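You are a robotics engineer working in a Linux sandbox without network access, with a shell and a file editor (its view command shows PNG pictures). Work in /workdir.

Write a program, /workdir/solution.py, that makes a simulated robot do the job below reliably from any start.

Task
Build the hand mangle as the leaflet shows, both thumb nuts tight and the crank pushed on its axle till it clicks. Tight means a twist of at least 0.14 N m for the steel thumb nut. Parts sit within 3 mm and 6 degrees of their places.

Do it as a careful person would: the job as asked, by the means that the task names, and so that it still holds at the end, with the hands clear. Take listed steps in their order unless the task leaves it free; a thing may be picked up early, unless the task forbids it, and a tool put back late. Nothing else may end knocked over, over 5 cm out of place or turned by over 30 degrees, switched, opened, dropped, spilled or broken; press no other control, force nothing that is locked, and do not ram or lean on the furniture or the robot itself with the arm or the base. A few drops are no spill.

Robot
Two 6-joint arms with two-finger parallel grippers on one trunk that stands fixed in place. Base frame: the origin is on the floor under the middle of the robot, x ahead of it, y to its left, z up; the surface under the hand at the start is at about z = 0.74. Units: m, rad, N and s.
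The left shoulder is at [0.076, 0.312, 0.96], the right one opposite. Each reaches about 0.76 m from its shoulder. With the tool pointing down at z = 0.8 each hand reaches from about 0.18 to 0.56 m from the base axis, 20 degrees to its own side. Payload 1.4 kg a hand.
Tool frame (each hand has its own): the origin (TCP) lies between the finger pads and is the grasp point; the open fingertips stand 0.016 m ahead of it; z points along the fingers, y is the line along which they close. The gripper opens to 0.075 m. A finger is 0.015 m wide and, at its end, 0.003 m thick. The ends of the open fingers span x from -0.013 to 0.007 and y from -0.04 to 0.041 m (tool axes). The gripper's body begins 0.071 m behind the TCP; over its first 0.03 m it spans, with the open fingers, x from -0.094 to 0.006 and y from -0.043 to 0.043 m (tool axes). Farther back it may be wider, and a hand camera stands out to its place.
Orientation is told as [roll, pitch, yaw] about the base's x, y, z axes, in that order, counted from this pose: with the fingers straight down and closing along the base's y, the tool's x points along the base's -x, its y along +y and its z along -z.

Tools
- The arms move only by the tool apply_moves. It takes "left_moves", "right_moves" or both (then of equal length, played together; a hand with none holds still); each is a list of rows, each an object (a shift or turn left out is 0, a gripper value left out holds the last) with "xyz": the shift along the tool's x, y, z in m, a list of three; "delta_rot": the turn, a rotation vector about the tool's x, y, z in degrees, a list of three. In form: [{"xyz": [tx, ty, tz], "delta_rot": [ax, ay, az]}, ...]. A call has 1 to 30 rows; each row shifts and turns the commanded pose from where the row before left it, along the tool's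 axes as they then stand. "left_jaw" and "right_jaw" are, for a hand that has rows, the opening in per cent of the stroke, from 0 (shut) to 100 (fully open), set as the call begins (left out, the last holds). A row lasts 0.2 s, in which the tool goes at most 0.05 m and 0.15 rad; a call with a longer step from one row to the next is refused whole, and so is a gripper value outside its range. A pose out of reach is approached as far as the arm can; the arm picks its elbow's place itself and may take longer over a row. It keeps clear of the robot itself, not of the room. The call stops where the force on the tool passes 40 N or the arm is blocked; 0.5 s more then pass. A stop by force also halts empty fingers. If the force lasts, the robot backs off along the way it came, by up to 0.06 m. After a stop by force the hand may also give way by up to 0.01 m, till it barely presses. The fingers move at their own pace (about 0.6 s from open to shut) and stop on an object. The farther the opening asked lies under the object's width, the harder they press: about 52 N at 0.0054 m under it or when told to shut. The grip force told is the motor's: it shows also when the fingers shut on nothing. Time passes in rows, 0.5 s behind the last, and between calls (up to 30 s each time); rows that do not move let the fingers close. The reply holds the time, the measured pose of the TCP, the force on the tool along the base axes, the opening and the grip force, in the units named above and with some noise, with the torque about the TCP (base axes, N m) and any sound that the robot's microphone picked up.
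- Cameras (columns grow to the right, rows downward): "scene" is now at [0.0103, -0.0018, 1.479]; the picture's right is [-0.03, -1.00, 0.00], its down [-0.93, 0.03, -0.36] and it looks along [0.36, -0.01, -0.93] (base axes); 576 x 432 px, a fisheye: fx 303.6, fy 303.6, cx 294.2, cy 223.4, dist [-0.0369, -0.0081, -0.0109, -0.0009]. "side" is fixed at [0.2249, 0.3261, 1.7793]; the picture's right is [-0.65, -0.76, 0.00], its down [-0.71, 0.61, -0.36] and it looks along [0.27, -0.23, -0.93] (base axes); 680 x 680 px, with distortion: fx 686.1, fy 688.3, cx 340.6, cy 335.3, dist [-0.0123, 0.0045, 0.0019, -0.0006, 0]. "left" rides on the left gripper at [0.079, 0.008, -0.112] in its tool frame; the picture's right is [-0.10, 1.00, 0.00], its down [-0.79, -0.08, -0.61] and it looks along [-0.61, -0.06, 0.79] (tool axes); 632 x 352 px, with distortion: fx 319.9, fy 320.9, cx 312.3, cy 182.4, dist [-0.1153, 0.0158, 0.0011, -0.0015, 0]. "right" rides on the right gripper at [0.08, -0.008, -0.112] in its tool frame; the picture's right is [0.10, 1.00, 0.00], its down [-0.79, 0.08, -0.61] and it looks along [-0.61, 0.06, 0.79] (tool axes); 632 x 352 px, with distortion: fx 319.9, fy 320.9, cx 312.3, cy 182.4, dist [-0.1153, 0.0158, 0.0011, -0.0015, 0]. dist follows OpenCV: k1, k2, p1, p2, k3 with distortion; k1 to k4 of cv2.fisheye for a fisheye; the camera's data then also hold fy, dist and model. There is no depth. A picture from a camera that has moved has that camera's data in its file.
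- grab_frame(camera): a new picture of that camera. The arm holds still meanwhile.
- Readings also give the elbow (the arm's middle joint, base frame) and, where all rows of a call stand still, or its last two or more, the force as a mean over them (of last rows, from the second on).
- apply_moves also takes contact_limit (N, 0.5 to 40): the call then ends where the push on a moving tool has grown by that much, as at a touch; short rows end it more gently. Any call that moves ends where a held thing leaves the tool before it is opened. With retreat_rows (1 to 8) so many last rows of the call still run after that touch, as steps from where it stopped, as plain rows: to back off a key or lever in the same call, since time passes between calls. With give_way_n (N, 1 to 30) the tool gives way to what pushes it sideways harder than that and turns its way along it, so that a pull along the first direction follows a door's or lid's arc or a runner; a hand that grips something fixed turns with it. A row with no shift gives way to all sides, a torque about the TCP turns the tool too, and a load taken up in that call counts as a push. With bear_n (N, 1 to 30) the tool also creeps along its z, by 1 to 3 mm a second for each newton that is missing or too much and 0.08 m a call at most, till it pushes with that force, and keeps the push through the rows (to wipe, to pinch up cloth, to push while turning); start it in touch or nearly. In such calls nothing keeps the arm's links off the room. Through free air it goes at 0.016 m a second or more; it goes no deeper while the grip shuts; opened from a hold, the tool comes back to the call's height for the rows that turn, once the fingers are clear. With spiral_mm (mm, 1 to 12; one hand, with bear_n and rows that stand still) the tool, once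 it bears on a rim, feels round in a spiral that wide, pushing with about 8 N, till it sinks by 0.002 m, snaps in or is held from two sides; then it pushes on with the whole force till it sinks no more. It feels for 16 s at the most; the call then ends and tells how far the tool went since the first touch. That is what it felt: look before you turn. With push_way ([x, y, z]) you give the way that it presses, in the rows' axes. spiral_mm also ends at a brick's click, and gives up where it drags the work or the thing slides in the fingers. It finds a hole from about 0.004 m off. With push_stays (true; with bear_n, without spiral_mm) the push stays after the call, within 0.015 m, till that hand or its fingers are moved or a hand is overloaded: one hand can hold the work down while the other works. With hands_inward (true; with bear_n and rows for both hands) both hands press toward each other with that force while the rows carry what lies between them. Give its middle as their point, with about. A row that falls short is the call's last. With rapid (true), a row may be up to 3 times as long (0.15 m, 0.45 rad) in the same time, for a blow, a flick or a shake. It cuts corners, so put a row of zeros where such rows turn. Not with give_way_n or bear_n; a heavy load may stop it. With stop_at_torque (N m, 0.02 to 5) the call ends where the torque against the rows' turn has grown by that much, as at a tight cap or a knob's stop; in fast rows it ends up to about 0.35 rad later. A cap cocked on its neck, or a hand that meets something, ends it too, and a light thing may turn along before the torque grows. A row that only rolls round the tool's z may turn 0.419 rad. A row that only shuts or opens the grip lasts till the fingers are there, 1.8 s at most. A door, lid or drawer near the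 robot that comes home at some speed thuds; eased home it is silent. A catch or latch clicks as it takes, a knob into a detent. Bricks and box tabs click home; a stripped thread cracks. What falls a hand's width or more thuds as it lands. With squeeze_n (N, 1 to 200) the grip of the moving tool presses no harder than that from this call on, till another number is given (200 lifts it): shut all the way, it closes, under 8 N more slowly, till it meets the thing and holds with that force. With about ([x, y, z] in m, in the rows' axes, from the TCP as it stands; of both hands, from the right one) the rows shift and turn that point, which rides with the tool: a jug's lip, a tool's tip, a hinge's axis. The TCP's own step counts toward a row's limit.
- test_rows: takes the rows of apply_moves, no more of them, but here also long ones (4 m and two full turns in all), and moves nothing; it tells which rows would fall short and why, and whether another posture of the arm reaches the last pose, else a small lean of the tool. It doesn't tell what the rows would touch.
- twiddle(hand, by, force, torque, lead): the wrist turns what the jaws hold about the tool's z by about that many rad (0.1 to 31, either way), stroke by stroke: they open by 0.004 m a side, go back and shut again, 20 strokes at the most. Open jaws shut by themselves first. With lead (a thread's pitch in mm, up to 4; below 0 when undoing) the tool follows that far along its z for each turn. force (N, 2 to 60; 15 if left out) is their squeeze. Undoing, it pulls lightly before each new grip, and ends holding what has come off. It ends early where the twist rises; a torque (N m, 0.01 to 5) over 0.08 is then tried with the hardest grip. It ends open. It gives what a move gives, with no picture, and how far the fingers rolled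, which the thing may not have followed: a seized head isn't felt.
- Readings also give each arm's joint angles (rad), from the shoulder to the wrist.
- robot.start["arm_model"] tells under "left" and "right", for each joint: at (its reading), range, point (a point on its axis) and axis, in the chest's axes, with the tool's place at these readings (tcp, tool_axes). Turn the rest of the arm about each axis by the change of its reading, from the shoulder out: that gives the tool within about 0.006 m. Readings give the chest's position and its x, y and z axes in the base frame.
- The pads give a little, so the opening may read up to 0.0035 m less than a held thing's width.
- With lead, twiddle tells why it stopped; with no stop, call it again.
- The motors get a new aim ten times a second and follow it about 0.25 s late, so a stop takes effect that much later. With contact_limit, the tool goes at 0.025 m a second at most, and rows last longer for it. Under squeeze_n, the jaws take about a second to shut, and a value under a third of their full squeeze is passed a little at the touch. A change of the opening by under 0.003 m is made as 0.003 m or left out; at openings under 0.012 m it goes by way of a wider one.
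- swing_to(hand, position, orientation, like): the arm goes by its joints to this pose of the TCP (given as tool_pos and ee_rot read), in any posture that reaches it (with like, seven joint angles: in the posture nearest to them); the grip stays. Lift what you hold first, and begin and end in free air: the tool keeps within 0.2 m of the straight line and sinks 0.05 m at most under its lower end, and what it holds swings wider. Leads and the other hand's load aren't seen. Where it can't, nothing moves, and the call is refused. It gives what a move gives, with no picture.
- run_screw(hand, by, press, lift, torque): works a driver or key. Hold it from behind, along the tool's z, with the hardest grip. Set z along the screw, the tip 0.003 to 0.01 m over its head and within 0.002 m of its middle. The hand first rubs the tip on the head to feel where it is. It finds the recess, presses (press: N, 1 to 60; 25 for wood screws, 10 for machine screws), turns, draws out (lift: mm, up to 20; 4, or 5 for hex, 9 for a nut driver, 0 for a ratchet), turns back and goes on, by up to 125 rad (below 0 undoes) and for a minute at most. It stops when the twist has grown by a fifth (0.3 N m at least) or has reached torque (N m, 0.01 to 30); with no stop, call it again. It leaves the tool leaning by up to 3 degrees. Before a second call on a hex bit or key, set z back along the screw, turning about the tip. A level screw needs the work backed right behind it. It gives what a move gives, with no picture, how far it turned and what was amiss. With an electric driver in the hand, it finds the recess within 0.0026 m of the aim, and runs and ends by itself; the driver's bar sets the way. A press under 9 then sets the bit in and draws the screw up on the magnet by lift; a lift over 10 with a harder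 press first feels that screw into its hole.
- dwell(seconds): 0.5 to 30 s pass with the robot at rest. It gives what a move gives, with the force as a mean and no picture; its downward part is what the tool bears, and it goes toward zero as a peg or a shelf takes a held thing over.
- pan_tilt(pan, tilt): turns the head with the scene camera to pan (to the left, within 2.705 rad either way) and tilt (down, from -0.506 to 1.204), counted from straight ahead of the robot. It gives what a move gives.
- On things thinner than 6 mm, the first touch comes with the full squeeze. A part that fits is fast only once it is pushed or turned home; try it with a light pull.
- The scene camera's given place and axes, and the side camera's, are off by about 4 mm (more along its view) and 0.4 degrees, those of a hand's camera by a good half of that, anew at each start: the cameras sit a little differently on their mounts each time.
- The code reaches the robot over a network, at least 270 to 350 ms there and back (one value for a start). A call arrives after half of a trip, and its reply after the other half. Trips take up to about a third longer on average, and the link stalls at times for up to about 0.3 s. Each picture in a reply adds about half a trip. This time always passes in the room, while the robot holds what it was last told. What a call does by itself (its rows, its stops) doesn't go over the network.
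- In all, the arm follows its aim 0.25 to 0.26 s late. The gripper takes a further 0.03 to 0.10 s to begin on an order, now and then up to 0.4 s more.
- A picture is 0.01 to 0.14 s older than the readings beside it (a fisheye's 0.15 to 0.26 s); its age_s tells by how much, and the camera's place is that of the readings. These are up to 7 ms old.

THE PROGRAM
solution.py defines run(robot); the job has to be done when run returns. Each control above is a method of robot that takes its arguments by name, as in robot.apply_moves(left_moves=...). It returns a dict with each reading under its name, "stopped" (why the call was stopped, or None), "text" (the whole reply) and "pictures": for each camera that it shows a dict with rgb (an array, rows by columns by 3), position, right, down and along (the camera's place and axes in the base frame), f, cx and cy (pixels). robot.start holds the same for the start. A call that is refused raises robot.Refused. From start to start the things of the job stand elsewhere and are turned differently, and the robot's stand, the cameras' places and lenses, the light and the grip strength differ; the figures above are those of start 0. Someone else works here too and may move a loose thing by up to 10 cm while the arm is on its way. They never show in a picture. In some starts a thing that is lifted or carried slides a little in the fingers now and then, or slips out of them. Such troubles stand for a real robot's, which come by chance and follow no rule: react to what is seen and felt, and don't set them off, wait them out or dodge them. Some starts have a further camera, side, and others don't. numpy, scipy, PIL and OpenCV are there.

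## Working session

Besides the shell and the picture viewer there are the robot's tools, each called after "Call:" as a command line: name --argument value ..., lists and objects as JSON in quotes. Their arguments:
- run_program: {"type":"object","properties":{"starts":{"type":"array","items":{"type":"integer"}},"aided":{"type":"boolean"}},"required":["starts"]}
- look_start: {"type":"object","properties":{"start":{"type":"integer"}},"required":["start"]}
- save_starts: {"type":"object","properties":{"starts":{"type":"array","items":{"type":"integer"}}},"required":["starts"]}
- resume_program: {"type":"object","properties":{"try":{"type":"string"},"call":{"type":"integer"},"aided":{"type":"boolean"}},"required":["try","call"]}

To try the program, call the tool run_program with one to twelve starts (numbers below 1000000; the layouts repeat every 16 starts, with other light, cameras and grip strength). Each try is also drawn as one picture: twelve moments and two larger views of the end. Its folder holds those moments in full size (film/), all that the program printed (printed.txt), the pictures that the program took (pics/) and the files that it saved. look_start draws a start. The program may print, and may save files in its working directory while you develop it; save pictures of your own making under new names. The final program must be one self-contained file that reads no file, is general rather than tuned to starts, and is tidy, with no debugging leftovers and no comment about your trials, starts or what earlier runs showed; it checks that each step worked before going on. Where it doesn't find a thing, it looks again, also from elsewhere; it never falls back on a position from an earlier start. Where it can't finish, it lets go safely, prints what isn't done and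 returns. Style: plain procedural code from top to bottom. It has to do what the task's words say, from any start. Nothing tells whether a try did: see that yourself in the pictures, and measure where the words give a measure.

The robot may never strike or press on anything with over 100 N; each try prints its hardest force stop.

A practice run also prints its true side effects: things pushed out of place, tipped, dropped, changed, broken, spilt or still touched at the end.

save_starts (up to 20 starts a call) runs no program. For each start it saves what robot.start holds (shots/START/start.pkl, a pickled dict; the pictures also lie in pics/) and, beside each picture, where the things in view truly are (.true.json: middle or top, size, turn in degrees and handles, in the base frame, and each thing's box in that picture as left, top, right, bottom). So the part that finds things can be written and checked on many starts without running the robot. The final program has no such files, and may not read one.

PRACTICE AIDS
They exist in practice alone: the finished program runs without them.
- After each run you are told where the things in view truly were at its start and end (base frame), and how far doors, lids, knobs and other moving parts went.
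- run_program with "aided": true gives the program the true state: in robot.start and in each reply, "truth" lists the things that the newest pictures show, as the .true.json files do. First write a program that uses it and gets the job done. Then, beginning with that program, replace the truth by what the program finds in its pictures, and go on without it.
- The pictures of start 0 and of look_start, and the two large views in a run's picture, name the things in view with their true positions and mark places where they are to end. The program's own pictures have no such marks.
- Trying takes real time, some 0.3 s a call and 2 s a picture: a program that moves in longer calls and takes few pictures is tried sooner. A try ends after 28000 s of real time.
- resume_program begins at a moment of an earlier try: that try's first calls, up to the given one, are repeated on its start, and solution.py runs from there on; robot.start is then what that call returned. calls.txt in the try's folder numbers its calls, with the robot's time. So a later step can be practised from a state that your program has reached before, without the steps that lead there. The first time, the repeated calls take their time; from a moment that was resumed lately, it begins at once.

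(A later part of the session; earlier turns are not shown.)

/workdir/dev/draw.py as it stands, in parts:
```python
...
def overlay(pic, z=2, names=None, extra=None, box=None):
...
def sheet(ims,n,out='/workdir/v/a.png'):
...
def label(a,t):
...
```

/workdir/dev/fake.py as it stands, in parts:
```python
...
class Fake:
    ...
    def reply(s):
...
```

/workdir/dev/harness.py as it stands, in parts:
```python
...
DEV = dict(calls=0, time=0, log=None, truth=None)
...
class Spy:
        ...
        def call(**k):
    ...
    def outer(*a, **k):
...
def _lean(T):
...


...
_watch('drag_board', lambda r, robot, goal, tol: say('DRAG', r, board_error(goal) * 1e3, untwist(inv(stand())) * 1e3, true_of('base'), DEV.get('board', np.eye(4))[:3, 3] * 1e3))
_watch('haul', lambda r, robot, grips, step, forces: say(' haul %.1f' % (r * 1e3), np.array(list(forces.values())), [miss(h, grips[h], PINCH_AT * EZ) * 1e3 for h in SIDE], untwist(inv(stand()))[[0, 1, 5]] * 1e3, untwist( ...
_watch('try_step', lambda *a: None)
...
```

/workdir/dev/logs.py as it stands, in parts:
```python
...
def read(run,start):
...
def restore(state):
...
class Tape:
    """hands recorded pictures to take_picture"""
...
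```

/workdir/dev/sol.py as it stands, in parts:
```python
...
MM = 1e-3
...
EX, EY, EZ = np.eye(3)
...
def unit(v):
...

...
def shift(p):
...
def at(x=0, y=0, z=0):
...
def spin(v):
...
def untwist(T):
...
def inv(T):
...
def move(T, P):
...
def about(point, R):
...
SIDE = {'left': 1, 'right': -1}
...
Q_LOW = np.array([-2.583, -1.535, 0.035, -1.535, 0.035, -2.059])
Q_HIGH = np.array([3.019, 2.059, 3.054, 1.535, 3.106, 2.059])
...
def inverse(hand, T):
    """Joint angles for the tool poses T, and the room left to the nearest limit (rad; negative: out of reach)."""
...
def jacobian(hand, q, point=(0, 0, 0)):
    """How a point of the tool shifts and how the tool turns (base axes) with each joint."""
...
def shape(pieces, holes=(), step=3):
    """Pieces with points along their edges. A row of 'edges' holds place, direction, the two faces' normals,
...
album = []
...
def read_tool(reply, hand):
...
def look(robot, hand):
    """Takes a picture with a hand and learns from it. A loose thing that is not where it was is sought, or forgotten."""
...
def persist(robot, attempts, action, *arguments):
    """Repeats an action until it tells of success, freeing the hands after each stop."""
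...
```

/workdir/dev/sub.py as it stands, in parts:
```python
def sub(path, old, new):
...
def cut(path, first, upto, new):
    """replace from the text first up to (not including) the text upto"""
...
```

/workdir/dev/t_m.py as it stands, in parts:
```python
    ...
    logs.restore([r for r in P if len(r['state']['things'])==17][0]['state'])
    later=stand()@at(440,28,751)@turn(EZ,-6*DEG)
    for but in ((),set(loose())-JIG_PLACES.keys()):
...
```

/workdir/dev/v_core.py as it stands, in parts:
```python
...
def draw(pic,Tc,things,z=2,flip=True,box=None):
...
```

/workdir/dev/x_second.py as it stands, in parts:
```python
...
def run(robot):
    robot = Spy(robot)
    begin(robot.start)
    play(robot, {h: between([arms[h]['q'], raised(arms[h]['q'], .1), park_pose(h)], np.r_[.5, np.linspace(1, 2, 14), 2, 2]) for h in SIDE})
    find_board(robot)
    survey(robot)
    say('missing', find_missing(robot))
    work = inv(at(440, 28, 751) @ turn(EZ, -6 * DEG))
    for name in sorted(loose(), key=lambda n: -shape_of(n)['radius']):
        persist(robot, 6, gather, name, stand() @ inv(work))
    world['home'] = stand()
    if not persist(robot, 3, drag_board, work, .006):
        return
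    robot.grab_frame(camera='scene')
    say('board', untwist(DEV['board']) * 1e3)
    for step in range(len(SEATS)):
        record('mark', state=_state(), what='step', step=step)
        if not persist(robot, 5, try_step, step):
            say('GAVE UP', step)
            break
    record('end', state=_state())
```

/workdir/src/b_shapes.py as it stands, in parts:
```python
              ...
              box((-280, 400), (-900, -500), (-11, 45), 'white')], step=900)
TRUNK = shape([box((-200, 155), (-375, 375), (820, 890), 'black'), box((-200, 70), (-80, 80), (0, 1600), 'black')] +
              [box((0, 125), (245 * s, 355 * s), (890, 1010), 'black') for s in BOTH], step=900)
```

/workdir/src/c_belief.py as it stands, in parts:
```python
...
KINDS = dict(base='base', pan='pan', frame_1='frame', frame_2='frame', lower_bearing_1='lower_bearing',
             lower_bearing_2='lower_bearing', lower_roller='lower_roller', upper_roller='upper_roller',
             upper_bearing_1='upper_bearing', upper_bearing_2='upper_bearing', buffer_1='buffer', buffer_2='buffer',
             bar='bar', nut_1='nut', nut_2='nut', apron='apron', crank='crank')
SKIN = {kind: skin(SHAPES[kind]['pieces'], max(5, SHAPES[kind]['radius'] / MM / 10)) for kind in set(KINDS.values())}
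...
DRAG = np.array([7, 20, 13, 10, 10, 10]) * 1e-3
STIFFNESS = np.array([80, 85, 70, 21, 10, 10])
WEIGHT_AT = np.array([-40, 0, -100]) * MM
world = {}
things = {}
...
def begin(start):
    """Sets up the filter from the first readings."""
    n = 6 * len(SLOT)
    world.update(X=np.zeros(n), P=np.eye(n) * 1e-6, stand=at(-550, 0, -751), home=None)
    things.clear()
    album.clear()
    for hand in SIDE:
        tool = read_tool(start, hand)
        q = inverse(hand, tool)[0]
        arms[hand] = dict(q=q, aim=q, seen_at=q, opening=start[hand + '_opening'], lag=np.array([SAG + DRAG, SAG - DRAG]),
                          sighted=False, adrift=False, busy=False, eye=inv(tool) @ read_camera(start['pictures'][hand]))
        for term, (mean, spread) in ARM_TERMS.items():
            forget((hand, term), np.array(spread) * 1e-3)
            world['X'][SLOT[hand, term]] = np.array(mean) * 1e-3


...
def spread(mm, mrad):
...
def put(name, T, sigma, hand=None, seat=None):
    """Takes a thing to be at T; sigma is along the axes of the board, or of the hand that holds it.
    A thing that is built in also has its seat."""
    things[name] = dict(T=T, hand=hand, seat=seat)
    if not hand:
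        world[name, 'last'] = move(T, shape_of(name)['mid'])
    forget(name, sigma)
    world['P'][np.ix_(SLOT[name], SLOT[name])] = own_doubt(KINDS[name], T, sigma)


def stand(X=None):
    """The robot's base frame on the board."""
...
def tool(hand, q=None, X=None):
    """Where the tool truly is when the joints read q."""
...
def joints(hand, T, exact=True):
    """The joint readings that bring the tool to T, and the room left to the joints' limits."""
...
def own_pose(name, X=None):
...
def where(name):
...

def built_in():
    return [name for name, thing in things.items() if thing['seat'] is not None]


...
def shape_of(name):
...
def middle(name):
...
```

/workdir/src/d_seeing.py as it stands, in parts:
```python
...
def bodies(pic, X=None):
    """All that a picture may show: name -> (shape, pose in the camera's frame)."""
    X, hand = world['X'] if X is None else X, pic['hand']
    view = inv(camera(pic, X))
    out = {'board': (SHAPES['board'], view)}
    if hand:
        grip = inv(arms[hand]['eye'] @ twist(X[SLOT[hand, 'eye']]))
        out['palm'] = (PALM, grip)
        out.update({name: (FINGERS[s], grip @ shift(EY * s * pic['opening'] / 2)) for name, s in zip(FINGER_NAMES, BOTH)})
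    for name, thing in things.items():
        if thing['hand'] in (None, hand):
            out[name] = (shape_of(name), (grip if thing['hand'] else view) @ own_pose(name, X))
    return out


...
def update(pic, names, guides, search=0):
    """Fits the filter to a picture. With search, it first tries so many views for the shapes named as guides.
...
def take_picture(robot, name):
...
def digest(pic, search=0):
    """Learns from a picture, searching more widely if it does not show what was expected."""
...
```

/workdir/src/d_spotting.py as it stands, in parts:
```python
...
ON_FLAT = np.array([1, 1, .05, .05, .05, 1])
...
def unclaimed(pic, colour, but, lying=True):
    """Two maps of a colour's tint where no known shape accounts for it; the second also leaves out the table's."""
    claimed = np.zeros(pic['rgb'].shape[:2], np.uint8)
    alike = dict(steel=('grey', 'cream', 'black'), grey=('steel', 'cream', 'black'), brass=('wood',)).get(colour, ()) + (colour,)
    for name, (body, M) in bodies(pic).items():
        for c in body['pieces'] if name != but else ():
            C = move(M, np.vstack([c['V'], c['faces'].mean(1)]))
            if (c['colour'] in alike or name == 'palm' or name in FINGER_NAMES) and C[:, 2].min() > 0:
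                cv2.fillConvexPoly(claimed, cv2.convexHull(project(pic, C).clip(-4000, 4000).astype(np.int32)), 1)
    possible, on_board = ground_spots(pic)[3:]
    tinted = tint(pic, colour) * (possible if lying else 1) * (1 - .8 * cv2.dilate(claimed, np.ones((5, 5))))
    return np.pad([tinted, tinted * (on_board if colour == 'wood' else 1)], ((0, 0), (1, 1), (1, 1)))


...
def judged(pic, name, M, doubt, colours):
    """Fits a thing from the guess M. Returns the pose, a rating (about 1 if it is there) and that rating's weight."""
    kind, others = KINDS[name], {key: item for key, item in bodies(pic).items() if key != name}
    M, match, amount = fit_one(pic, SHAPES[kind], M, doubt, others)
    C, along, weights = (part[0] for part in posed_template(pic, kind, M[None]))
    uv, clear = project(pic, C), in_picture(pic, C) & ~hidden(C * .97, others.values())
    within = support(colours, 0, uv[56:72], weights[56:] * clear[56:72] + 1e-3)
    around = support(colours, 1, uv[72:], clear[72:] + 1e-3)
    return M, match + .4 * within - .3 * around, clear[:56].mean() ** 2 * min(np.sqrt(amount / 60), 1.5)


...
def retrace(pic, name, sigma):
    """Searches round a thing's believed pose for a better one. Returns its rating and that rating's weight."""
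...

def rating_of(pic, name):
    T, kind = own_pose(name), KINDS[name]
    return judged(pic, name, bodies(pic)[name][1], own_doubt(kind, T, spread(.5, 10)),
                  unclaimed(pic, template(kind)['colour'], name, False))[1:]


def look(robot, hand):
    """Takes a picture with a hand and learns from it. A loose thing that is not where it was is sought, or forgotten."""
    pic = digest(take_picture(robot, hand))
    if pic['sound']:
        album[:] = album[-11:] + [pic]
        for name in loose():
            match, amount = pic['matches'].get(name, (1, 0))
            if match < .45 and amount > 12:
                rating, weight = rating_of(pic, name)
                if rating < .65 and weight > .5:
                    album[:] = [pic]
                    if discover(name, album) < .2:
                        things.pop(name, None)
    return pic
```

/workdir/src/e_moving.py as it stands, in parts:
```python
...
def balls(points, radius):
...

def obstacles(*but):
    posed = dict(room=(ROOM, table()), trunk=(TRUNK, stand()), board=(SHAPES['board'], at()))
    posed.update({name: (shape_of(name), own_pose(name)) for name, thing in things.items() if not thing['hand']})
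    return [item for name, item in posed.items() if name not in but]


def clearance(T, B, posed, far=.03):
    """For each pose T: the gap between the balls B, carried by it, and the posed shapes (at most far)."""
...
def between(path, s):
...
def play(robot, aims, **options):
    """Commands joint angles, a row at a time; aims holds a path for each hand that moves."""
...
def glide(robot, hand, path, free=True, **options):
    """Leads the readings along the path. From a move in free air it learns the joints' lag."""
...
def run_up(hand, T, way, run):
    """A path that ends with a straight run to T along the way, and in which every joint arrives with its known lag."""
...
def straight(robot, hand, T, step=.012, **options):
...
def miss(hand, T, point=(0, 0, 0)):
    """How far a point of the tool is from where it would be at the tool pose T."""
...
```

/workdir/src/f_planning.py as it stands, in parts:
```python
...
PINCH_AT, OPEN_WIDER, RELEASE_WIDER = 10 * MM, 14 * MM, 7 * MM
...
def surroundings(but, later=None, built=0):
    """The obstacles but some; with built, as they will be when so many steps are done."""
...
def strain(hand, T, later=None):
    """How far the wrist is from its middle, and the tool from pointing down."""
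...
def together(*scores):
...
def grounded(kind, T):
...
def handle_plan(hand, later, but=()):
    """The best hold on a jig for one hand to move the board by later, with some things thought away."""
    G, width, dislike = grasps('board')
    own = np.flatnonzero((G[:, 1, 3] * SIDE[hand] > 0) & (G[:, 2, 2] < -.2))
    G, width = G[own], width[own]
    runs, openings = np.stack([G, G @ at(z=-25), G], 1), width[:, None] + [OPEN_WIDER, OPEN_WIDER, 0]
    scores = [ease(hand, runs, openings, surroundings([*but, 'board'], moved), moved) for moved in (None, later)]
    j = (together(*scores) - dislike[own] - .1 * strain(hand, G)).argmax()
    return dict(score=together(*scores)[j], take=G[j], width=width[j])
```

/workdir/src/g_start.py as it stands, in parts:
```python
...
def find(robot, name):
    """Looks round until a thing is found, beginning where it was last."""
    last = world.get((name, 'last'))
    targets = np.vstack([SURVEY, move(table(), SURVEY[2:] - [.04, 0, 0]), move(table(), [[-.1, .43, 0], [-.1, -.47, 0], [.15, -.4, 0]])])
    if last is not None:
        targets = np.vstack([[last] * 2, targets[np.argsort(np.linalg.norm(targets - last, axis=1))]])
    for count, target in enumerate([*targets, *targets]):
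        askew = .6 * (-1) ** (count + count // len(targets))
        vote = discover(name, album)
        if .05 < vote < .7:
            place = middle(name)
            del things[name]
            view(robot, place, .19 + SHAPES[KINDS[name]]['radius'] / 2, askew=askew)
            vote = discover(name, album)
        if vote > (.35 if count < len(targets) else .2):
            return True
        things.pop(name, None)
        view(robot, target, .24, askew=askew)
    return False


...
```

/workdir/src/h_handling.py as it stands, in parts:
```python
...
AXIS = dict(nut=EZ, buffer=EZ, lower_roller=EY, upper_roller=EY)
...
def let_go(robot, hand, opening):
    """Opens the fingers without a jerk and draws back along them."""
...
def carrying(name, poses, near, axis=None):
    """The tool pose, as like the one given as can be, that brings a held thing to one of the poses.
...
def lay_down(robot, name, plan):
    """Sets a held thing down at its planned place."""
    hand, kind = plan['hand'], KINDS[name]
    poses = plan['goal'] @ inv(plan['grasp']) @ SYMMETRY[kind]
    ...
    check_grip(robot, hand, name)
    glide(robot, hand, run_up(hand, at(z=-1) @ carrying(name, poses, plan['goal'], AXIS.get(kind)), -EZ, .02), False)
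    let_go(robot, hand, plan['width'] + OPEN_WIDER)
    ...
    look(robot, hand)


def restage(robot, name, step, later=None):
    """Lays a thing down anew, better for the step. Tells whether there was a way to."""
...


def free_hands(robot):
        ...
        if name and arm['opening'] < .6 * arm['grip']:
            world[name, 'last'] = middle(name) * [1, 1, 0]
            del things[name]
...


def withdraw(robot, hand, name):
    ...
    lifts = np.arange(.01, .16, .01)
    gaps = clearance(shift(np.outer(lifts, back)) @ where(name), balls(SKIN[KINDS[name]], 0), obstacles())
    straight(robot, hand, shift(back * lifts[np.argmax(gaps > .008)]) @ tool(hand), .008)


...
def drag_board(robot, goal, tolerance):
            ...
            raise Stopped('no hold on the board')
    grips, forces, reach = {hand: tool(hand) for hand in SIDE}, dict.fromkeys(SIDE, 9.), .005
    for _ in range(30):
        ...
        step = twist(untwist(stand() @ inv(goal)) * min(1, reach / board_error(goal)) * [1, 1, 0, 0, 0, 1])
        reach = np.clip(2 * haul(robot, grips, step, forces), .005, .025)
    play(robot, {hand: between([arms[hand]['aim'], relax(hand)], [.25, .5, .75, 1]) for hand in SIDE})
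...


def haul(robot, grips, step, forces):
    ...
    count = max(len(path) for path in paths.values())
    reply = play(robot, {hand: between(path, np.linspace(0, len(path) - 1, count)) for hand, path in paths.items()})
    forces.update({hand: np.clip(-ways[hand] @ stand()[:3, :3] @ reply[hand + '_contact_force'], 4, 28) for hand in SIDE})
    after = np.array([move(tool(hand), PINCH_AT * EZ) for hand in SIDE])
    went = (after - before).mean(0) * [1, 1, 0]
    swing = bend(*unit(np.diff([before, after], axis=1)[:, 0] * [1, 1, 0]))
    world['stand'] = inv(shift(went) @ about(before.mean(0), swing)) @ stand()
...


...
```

```bash
cd /workdir/dev; cat > t_n.py <<'EOF'
"""overlay sheet of logged pictures: t_n.py run start call[,call..] [zoom] [box] - belief as it was after the picture"""
import sys,numpy as np,sol,logs,draw,copy
L=logs.read(sys.argv[1],sys.argv[2]);calls=[int(c) for c in sys.argv[3].split(',')];z=float(sys.argv[4]) if len(sys.argv)>4 else 1
box=eval(sys.argv[5]) if len(sys.argv)>5 else None
P=[r for r in L if r['kind']=='picture'];ims=[]
for c in calls:
    r=[r for r in P if r['call']>=c][0];logs.restore(r['state']);sol.album.clear()
    pic=sol.look(logs.Tape(r),r['camera']) if r['camera']!='scene' else sol.digest(sol.take_picture(logs.Tape(r),'scene'))
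    print(r['call'],round(pic['match'],2),{k:(round(float(m),2),round(a)) for k,(m,a) in pic['matches'].items()})
    ims.append(draw.label(draw.overlay(pic,z,box=box),str(r['call'])))
draw.sheet(ims,max(1,min(len(ims),int(1300/ims[0].shape[1]))))
EOF
python3 t_k.py 10 7 42 52 | cut -c1-170; python3 t_n.py 10 7 38,52,57,61,66,70; python3 -c "
import logs
for r in logs.read(10,7):
    if r['kind']=='picture':
        t=[t for t in r['reply']['truth'] if t['name']=='feed apron']
        if t and 36<r['call']<100: print(r['call'],t[0]['centre'],t[0]['tilt'],end='; ')
    if r['kind']=='move' and 'heard' in r['reply']: print('heard',r['call'],r['reply']['heard'])"
```

```text
 42  120.9 PIC left
 43  125.4 apply l n13 p[-247.5  -58.2   23.5] lag[ -2 -28  -6  11 -11  -7] F[-0.7 -0.4  0.5] o39.9 g0   
 44  127.7 apply l n6 p[-247.6  -58.1   23.4] lag[ -2 -29  -3   8  -9  -2] F[-0.2  0.1  3.9] o25.2 g53  {'left_jaw': 0.0, 'squeeze_n': 200} 
 45  129.7 apply l n6 p[-246.6  -60.8   59.4] lag[  1  31  11  -7 -10   0] F[ 0.6  0.2 -1. ] o25.2 g53   
 46  133.9 apply l n17 p[-136.7  154.6   51.7] lag[ -2 -13   3  -1  -3 -11] F[-0.6 -0.3  0.8] o25.2 g53   
 47  133.9 PIC left
 48  138.0 apply l n13 p[-130.7  150.    27.2] lag[ -2 -18 -12  11 -11 -15] F[-1.3 -0.2  0.1] o25.2 g53   
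 49  139.4 apply l n2 p[-129.7  149.4   28.3] lag[-2  8  4  3 -1 -6] F[ 0.6  0.3 -1.6] o24.8 g53   
 50  141.2 apply l n2 p[-129.8  149.3   28.3] lag[-2  8  5  3  0 -6] F[ 0.6  1.1 -0.4] o39.9 g0  {'left_jaw': 53.3} 
 51  143.5 apply l n7 p[-127.6  148.7   64.1] lag[ -2  28  18 -13  -7  -6] F[-0.7  0.3 -1. ] o39.9 g0   
 52  143.5 PIC left
38 0.8 {'board': (0.89, 115), 'base': (0.72, 110), 'bar': (0.89, 109), 'apron': (0.24, 35), 'upper_bearing_1': (0.83, 69), 'upper_bearing_2': (0.75, 89), 'lower_bearing_1': (0.77, 50), 'lower_bearing_2': (0.87, 15), 'buffer_2': (0.83, 54)}
52 0.71 {'board': (0.75, 92), 'base': (0.51, 39), 'frame_1': (0.75, 112), 'frame_2': (0.94, 68), 'upper_roller': (0.87, 94), 'bar': (0.92, 118), 'pan': (0.04, 26), 'crank': (0.57, 50), 'upper_bearing_1': (0.68, 124), 'upper_bearing_2': (0.41, 132), 'lower_bearing_1': (0.76, 81), 'lower_bearing_2': (0.85, 8), 'nut_1': (0.0, 19), 'buffer_2': (0.69, 34)}
57 0.61 {'board': (0.83, 125), 'base': (0.72, 103), 'pan': (0.53, 157), 'crank': (0.29, 66), 'nut_2': (0.83, 1)}
65 0.72 {'board': (0.83, 113), 'base': (0.63, 6), 'bar': (0.95, 82), 'pan': (0.59, 84), 'upper_bearing_1': (0.79, 74), 'lower_bearing_1': (0.81, 46), 'nut_2': (0.65, 51), 'buffer_1': (0.71, 59), 'buffer_2': (0.28, 45), 'crank': (0.73, 117)}
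70 0.75 {'board': (0.75, 127), 'base': (0.82, 18), 'bar': (0.97, 83), 'pan': (0.62, 97), 'upper_bearing_1': (0.78, 74), 'lower_bearing_1': (0.81, 46), 'nut_2': (0.65, 45), 'buffer_1': (0.73, 58), 'crank': (0.74, 114), 'buffer_2': (0.89, 46)}
70 0.75 {'board': (0.75, 127), 'base': (0.82, 18), 'bar': (0.97, 83), 'pan': (0.62, 97), 'upper_bearing_1': (0.78, 74), 'lower_bearing_1': (0.81, 46), 'nut_2': (0.65, 45), 'buffer_1': (0.73, 58), 'crank': (0.74, 114), 'buffer_2': (0.89, 46)}
38 [0.445, -0.116, 0.779] 0; 42 [0.445, -0.116, 0.779] 0; 47 [0.445, -0.116, 0.779] 0; 52 [0.445, -0.116, 0.779] 0; 55 [0.445, -0.116, 0.779] 0; 57 [0.427, -0.163, 0.764] 72; 60 [0.427, -0.163, 0.764] 72; 65 [0.427, -0.163, 0.764] 72; 70 [0.427, -0.163, 0.764] 72; 74 [0.427, -0.163, 0.764] 72; 79 [0.427, -0.163, 0.764] 72; 85 [0.427, -0.163, 0.764] 72; 86 [0.427, -0.163, 0.764] 72; 88 [0.427, -0.163, 0.764] 72; 89 [0.427, -0.163, 0.764] 72; 91 [0.427, -0.163, 0.764] 72; 92 [0.427, -0.163, 0.764] 72; 94 [0.427, -0.163, 0.764] 72; 95 [0.427, -0.163, 0.764] 72; 97 [0.427, -0.163, 0.764] 72; 98 [0.427, -0.163, 0.764] 72; 
```

View /workdir/v/a.png

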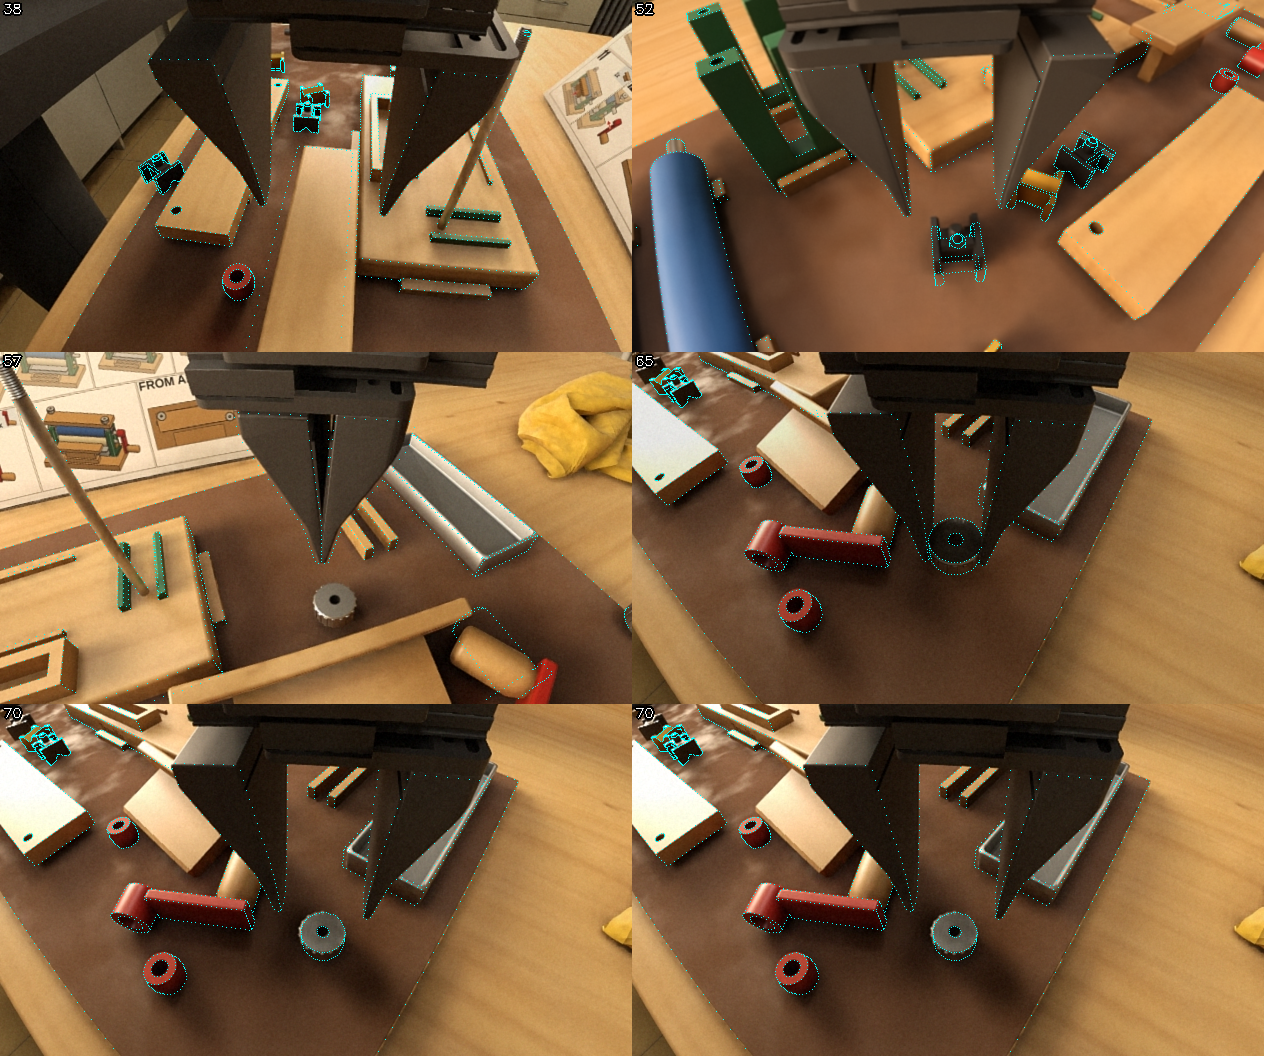

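```bash
cd /workdir/dev; python3 t_k.py 10 1 79 100 | grep -v PIC | cut -c1-220;  python3 t_k.py 10 1 385 394 | grep -v PIC | cut -c1-220
```

```text
 79  217.2 apply r n15 p[ -34.5 -255.4   18.4] lag[ -2 -27  18  23 -11  -8] F[-2.5  0.   1.5] o40.9 g0   
 80  219.0 apply r n4 p[ -34.2 -254.9   18.4] lag[ -1 -26  17  23  -6  -8] F[-3.4 -0.4  2.3] o27.3 g56  {'right_jaw': 0.0, 'squeeze_n': 200} 
 81  221.0 apply l n5 p[-128.9  342.1   16.6] lag[ 24 -14 -28 -99 -89  38] F[ 7.4 -3.8  3.3] o44.4 g56 r n5 p[ -37.1 -253.9   17. ] lag[ -23   -4  -37 -116   34  -25] F[ 7.  -4.3  1.6] o27.3 g56   
 84  223.9 apply l n5 p[-126.3  340.5   16.4] lag[  29  -13  -28 -124  -91   42] F[ 8.6 -5.5  3. ] o44.4 g56 r n5 p[ -34.6 -255.2   16. ] lag[ -27    5  -22 -138   31  -27] F[ 5.9 -3.4  0. ] o27.3 g56   
 87  226.8 apply l n5 p[-126.4  340.5   15.6] lag[  33  -49  -12 -131 -109   43] F[ 1.6 -6.   2.9] o44.4 g56 r n5 p[ -34.5 -255.1   17.2] lag[ -22    4   -7 -129   26  -23] F[ 7.7 -2.3 -1.8] o27.3 g56   
 90  229.6 apply l n5 p[-125.   339.    16.6] lag[ 19 -38  10 -71 -57  33] F[-1.  -4.   1.3] o44.4 g56 r n5 p[ -34.2 -255.4   18. ] lag[ -24    1  -16 -138   34  -23] F[ 8.2 -4.8 -0.8] o27.3 g56   
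 93  232.6 apply l n5 p[-126.1  339.9   16. ] lag[ 16 -34 -23 -61 -52  31] F[ 4.3 -3.   6. ] o44.4 g56 r n5 p[ -35.  -253.6   17.7] lag[ -27   -1  -25 -146   42  -25] F[ 8.4 -4.5 -0.5] o27.3 g57   
 96  235.5 apply l n5 p[-126.1  340.2   16.2] lag[ 20 -37 -28 -74 -60  34] F[ 6.6 -3.7  7.3] o44.4 g56 r n5 p[ -34.8 -254.3   17.2] lag[ -27   -1  -23 -152   43  -26] F[ 8.1 -4.7  0.2] o27.3 g56   
 99  238.4 apply l n5 p[-126.5  340.4   15.8] lag[ 25 -42 -36 -99 -84  38] F[ 6.6 -3.9  7.1] o44.4 g56 r n5 p[ -34.1 -254.8   17.4] lag[ -27   -1  -23 -151   42  -26] F[ 6.8 -4.2 -0.7] o27.3 g56   
387  563.6 apply l n5 p[-126.   339.5   16.6] lag[  26  -50  -31 -105  -87   37] F[ 5.2 -5.5  8. ] o44.4 g56 r n5 p[ -33.8 -254.8   17.2] lag[ -39   -7  -42 -177   89  -32] F[12.1 -6.2  0.9] o27.3 g56   
390  566.5 apply l n5 p[-126.1  339.9   16.5] lag[  25  -50  -30 -104  -85   36] F[ 5.1 -6.   7.8] o44.4 g56 r n5 p[ -33.9 -254.2   17.2] lag[ -40   -8  -43 -178   90  -32] F[13.3 -5.3 -0.4] o27.3 g56   
393  569.1 apply l n4 p[-124.2  339.4   17.1] lag[ -1 -14  17 -17  -6   3] F[-0.1 -0.8  1.6] o44.4 g56 r n4 p[ -30.6 -257.1   19.3] lag[-5 -6 -3  4  2 -1] F[ 5.9 -1.3  0.5] o27.3 g56   
394  570.3 apply l n2 p[-123.5  339.    17.2] lag[ -2 -10  14  -9  -3  -1] F[ 1.2 -0.7  1.6] o44.4 g56   
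```

```bash
cd /workdir/dev; cat > t_l.py <<'EOF'
import logs,sol,numpy as np,sys
np.set_printoptions(precision=2,suppress=True,linewidth=200)
D=[]
for run,s in eval(sys.argv[1]):
  for r in logs.read(run,s):
    if r['kind']=='move' and len(r['rows'])==2 and r['call']>5:
      R=r['reply']
      for h in ('left','right'):
        q=sol.inverse(h,sol.read_tool(R,h))[0];J=sol.jacobian(h,q)
        W=np.r_[R[h+'_contact_force'],R[h+'_torque']];D.append((q-r['aims'][h],J.T@W))
D=np.array(D);print(len(D))
for j in range(6):
    x,y=D[:,0,j],D[:,1,j];c=np.polyfit(x,y,1);print(j,c,np.std(np.polyval(c,x)-y).round(2),(x.std()*1e3).round())
    o=np.argsort(x);print('   ',[(round(x[i].mean()*1e3),round(y[i].mean(),2)) for i in np.array_split(o,8)])
EOF
python3 t_l.py "[(10,1),(10,7),(9,7),(9,1),(8,0),(8,7)]" | sed 's/np.float64//g'
```

```text
508
0 [76.95 -0.01] 0.38 23.0
    [(-43, (-3.25)), (-27, (-2.03)), (-17, (-1.14)), (-6, (-0.77)), (1, (-0.13)), (11, (0.79)), (17, (1.39)), (27, (2.24))]
1 [41.83 -1.21] 0.94 23.0
    [(-52, (-3.44)), (-42, (-3.12)), (-38, (-2.7)), (-35, (-2.62)), (-19, (-1.72)), (-3, (-1.53)), (3, (-1.31)), (14, (-0.52))]
2 [57.91 -0.89] 0.91 17.0
    [(-49, (-3.45)), (-39, (-3.17)), (-33, (-2.72)), (-28, (-2.76)), (-23, (-2.41)), (-19, (-2.23)), (-11, (-1.4)), (9, (-0.21))]
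3 [12.72  0.11] 0.41 46.0
    [(-152, (-1.99)), (-127, (-1.48)), (-107, (-1.15)), (-86, (-0.86)), (-71, (-0.65)), (-61, (-0.6)), (-39, (-0.54)), (-2, (-0.03))]
4 [10.47  0.02] 0.13 59.0
    [(-86, (-0.84)), (-55, (-0.55)), (-30, (-0.32)), (7, (0.06)), (25, (0.27)), (35, (0.43)), (51, (0.57)), (102, (1.09))]
5 [ 9.9  -0.02] 0.06 27.0
    [(-43, (-0.47)), (-26, (-0.25)), (-18, (-0.17)), (-10, (-0.12)), (-1, (-0.02)), (15, (0.08)), (26, (0.23)), (38, (0.36))]
```

```bash
cd /workdir/dev; python3 - <<'EOF'
from sub import *
sub('src/c_belief.py',"STIFFNESS = np.array([80, 85, 70, 21, 10, 10])","STIFFNESS = np.array([80, 80, 80, 13, 10, 10])")
sub('src/c_belief.py',"""    if not hand:
        world[name, 'last'] = move(T, shape_of(name)['mid'])
""","""    if not hand:
        world['last'][name] = T
""")
sub('src/c_belief.py',"stand=at(-550, 0, -751), home=None)","stand=at(-550, 0, -751), home=None, last={})")
sub('src/c_belief.py',"def built_in():",'''def lost():
    """Where the things were last that are missing now; they may still be there."""
    return {name: T for name, T in world['last'].items() if name not in things}


def built_in():''')
sub('src/d_seeing.py',"""    for name, thing in things.items():
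        if thing['hand'] in (None, hand):""","""    out.update({name: (shape_of(name), view @ T) for name, T in lost().items()})
    for name, thing in things.items():
        if thing['hand'] in (None, hand):""")
sub('src/d_spotting.py',"""    for name, (body, M) in bodies(pic).items():
        for c in body['pieces'] if name != but else ():""","""    for name, (body, M) in bodies(pic).items():
        for c in body['pieces'] if name != but and name not in lost() else ():""")
sub('src/d_spotting.py',"""    kind, others = KINDS[name], {key: item for key, item in bodies(pic).items() if key != name}""",
"""    kind, others = KINDS[name], {key: item for key, item in bodies(pic).items() if key not in (name, *lost())}""")
sub('src/d_spotting.py',"""                rating, weight = rating_of(pic, name)
                if rating < .65 and weight > .5:""","""                rating, weight = retrace(pic, name, spread(4, 4 / shape_of(name)['radius']) * ON_FLAT)
                if rating < .65 and weight > .5:""")
cut('src/d_spotting.py',"def rating_of(","def look(","")
sub('src/e_moving.py',"""    return [item for name, item in posed.items() if name not in but]""","""    if len(things) < len(KINDS):
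        posed.update({name: (shape_of(name), T) for name, T in lost().items()}, unknown=(UNKNOWN, at()))
    return list(posed.values())""")
sub('src/e_moving.py',"def obstacles(*but):","def obstacles():")
sub('src/b_shapes.py',"TRUNK = shape(","UNKNOWN = shape([box((-290, 120), (-460, 400), (-11, 35), 'white')], step=900)\nTRUNK = shape(")
sub('src/g_start.py',"""    last = world.get((name, 'last'))
""","")
sub('src/g_start.py',"""    if last is not None:
""","""    if name in world['last']:
        last = move(world['last'][name], shape_of(name)['mid'])
""")
sub('src/h_handling.py',"world[name, 'last'] = middle(name) * [1, 1, 0]","world['last'][name] = grounded(KINDS[name], where(name))")
sub('src/h_handling.py',"gaps = clearance(shift(np.outer(lifts, back)) @ where(name), balls(SKIN[KINDS[name]], 0), obstacles())","gaps = clearance(shift(np.outer(lifts, back)) @ where(name), balls(SKIN[KINDS[name]], 0), surroundings([name]))")
cut('src/h_handling.py',"""    glide(robot, hand, run_up(hand, at(z=-1) @ carrying""","def restage","""    T = carrying(name, poses, plan['goal'], AXIS.get(kind))
    glide(robot, hand, run_up(hand, at(z=9) @ T, -EZ, .012))
    straight(robot, hand, at(z=-1.5) @ T, .003)
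    off = untwist(where(name) @ inv(T @ own_pose(name)))[5] * EZ
    there = about(middle(name), spin(off)) @ shift((middle(name) - move(T @ own_pose(name), shape_of(name)['mid'])) * [1, 1, 0])
    let_go(robot, hand, plan['width'] + OPEN_WIDER)
    put(name, there @ plan['rest'], spread(2, 2 / shape_of(name)['radius']) * ON_FLAT)
    look(robot, hand)


""")
sub('src/h_handling.py',"""    reply = play(robot, {hand: between(path, np.linspace(0, len(path) - 1, count)) for hand, path in paths.items()})
    forces.update({hand: np.clip(-ways[hand] @ stand()[:3, :3] @ reply[hand + '_contact_force'], 4, 28) for hand in SIDE})
""","""    play(robot, {hand: between(path, np.linspace(0, len(path) - 1, count)) for hand, path in paths.items()})
    for hand in SIDE:
        short = -miss(hand, step @ grips[hand], PINCH_AT * EZ) @ ways[hand] / MM
        forces[hand] = np.clip(forces[hand] + np.clip(.5 * short, -3, 3), 0, 32)
""")
sub('src/h_handling.py',"dict.fromkeys(SIDE, 9.), .005","dict.fromkeys(SIDE, 8.), .006")
sub('src/h_handling.py',"forces), .005, .025)","forces), .006, .025)")
sub('src/f_planning.py',"""    j = (together(*scores) - dislike[own] - .1 * strain(hand, G)).argmax()
""","""    # the command has to lead the soft wrist by much, and must still be within the joints' range
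    q = joints(hand, np.array([G, later @ G]), False)[0]
    pull = 20 * unit(move(later, G[0, :3, 3]) - G[0, :3, 3]) @ stand()[:3, :3]
    lead = pull @ jacobian(hand, q)[..., :3, :] / STIFFNESS
    spare = np.minimum(np.minimum(q + lead - Q_LOW, Q_HIGH - q - lead).min((0, 2)), 0)
    j = (together(*scores) - dislike[own] + 3 * spare - np.abs(lead).max((0, 2))).argmax()
""")
sub('dev/harness.py',"""untwist(DEV.get('board', np.eye(4)))[[0, 1, 5]] * 1e3))""","""untwist(DEV.get('board', np.eye(4)))[[0, 1, 5]] * 1e3, [_lean(tool(h)) for h in SIDE]))""")
sub('dev/x_second.py',"persist(robot, 3, drag_board","persist(robot, 2, drag_board")
EOF
cd ..; ./mk dev/harness.py dev/x_second.py; cd dev; sed -i 's/logs.restore(P\[10\]\[.state.\])/pass/; s/    later=stand/    world["last"]={};later=stand/' t_m.py; python3 t_m.py
```

```text
2182 solution.py
7 0 [(np.float64(1.3), array([-123.26,  341.  ,   18.35]), array([-0.17,  0.  , -0.98])), (np.float64(-5.14), array([ -27. , -255. ,   18.5]), array([ 0.,  0., -1.]))] 0.26
7 11 [(np.float64(1.3), array([-123.26,  341.  ,   18.35]), array([-0.17,  0.  , -0.98])), (np.float64(1.3), array([ -27. , -255. ,   18.5]), array([ 0.,  0., -1.]))] 0.04
12 0 [(np.float64(1.3), array([-125. ,  341. ,   18.5]), array([ 0.,  0., -1.])), (np.float64(-5.06), array([ -34.66, -255.  ,   17.93]), array([ 0.77,  0.  , -0.64]))] 0.06
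12 11 [(np.float64(1.3), array([-125. ,  341. ,   18.5]), array([ 0.,  0., -1.])), (np.float64(1.3), array([ -34.66, -255.  ,   17.93]), array([ 0.77,  0.  , -0.64]))] 0.05
1 0 [(np.float64(1.3), array([-123.26,  341.  ,   18.35]), array([-0.17,  0.  , -0.98])), (np.float64(1.29), array([ -33.43, -255.  ,   19.16]), array([ 0.64,  0.  , -0.77]))] 0.06
1 11 [(np.float64(1.3), array([-123.26,  341.  ,   18.35]), array([-0.17,  0.  , -0.98])), (np.float64(1.3), array([ -34.66, -255.  ,   17.93]), array([ 0.77,  0.  , -0.64]))] 0.05
3 0 [(np.float64(1.3), array([-123.26,  341.  ,   18.35]), array([-0.17,  0.  , -0.98])), (np.float64(1.3), array([ -30.42, -255.  ,   19.4 ]), array([ 0.34,  0.  , -0.94]))] 0.08
3 11 [(np.float64(1.3), array([-123.26,  341.  ,   18.35]), array([-0.17,  0.  , -0.98])), (np.float64(1.3), array([ -30.42, -255.  ,   19.4 ]), array([ 0.34,  0.  , -0.94]))] 0.04
```

Call:
run_program --starts '[7,1]' --aided true

```text
start 7: the program ran to its end; ended at 361 s after 145 calls; force stops 0; side effects: mangle board is still touched; picture: runs/011_start7/film.png
truly, at the start (base frame, m): drip pan middle [0.545, -0.315, 0.76], turned 0.0 degrees; side frame middle [0.6, 0.215, 0.798], turned 0.0 degrees; lower bearing middle [0.415, 0.108, 0.76], turned -150.0 degrees; upper bearing middle [0.413, 0.063, 0.765], turned 91.0 degrees; rubber buffer middle [0.395, -0.128, 0.759], turned -1.0 degrees; side frame middle [0.525, 0.215, 0.798], turned 0.0 degrees; lower bearing middle [0.348, 0.195, 0.76], turned 12.0 degrees; upper bearing middle [0.298, -0.038, 0.765], turned -26.0 degrees; rubber buffer middle [0.341, -0.251, 0.759], turned 14.0 degrees; lower roller middle [0.48, 0.361, 0.768], turned -90.0 degrees; upper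 roller middle [0.469, 0.297, 0.768], turned -90.0 degrees; pressure bar middle [0.355, 0.01, 0.766], turned -90.0 degrees; feed apron middle [0.545, -0.235, 0.779], turned 0.0 degrees; steel thumb nut middle [0.381, -0.358, 0.759], turned 159.0 degrees; steel thumb nut middle [0.48, -0.183, 0.759], turned -69.0 degrees; mangle crank middle [0.408, -0.22, 0.763], turned -90.0 degrees
truly, at the end (base frame, m): drip pan middle [0.541, -0.315, 0.76], turned 0.0 degrees; side frame middle [0.599, 0.215, 0.798], turned 0.0 degrees; lower bearing middle [0.414, 0.108, 0.76], turned -150.0 degrees; upper bearing middle [0.412, 0.063, 0.765], turned 91.0 degrees; rubber buffer middle [0.394, -0.128, 0.759], turned -1.0 degrees; side frame middle [0.524, 0.215, 0.798], turned 0.0 degrees; lower bearing middle [0.347, 0.195, 0.76], turned 12.0 degrees; upper bearing middle [0.41, 0.172, 0.765], turned 60.0 degrees; rubber buffer middle [0.34, -0.251, 0.759], turned 14.0 degrees; lower roller middle [0.479, 0.361, 0.768], turned -90.0 degrees; upper roller middle [0.468, 0.297, 0.768], turned -90.0 degrees; pressure bar middle [0.354, 0.01, 0.766], turned -90.0 degrees; feed apron middle [0.438, -0.117, 0.779], turned 90.0 degrees; steel thumb nut middle [0.407, -0.309, 0.759], turned -169.0 degrees; steel thumb nut middle [0.479, -0.183, 0.759], turned -69.0 degrees; mangle crank middle [0.407, -0.22, 0.763], turned -90.0 degrees

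start 1: the program ran to its end; ended at 301 s after 134 calls; force stops 0; side effects: mangle board is still touched; picture: runs/011_start1/film.png
truly, at the start (base frame, m): drip pan middle [0.595, -0.365, 0.76], turned 0.0 degrees; side frame middle [0.65, 0.165, 0.798], turned 0.0 degrees; lower bearing middle [0.333, 0.089, 0.756], turned 104.0 degrees; upper bearing middle [0.524, 0.193, 0.765], turned 47.0 degrees; rubber buffer middle [0.428, -0.345, 0.759], turned 119.0 degrees; side frame middle [0.575, 0.165, 0.798], turned 0.0 degrees; lower bearing middle [0.484, 0.047, 0.76], turned -165.0 degrees; upper bearing middle [0.347, -0.155, 0.765], turned -168.0 degrees; rubber buffer middle [0.654, -0.435, 0.748], turned 138.0 degrees; lower roller middle [0.53, 0.311, 0.768], turned -90.0 degrees; upper roller middle [0.519, 0.247, 0.768], turned -90.0 degrees; pressure bar middle [0.405, -0.04, 0.766], turned -90.0 degrees; feed apron middle [0.592, -0.233, 0.779], turned 163.0 degrees; steel thumb nut middle [0.466, -0.399, 0.759], turned -27.0 degrees; steel thumb nut middle [0.428, -0.19, 0.759], turned -26.0 degrees; mangle crank middle [0.458, -0.27, 0.763], turned -90.0 degrees
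truly, at the end (base frame, m): drip pan middle [0.557, -0.357, 0.76], turned -2.0 degrees; side frame middle [0.632, 0.171, 0.798], turned -2.0 degrees; lower bearing middle [0.377, 0.136, 0.76], turned 28.0 degrees; upper bearing middle [0.507, 0.204, 0.765], turned 44.0 degrees; rubber buffer middle [0.391, -0.33, 0.759], turned 117.0 degrees; side frame middle [0.557, 0.174, 0.798], turned -2.0 degrees; lower bearing middle [0.462, 0.059, 0.76], turned -167.0 degrees; upper bearing middle [0.36, -0.281, 0.765], turned 178.0 degrees; rubber buffer middle [0.451, -0.19, 0.759], turned -140.0 degrees; lower roller middle [0.518, 0.321, 0.768], turned -92.0 degrees; upper roller middle [0.504, 0.258, 0.768], turned -92.0 degrees; pressure bar middle [0.38, -0.025, 0.766], turned -92.0 degrees; feed apron middle [0.559, -0.225, 0.779], turned 161.0 degrees; steel thumb nut middle [0.427, -0.386, 0.759], turned -29.0 degrees; steel thumb nut middle [0.397, -0.175, 0.759], turned -28.0 degrees; mangle crank middle [0.424, -0.257, 0.763], turned -92.0 degrees
```

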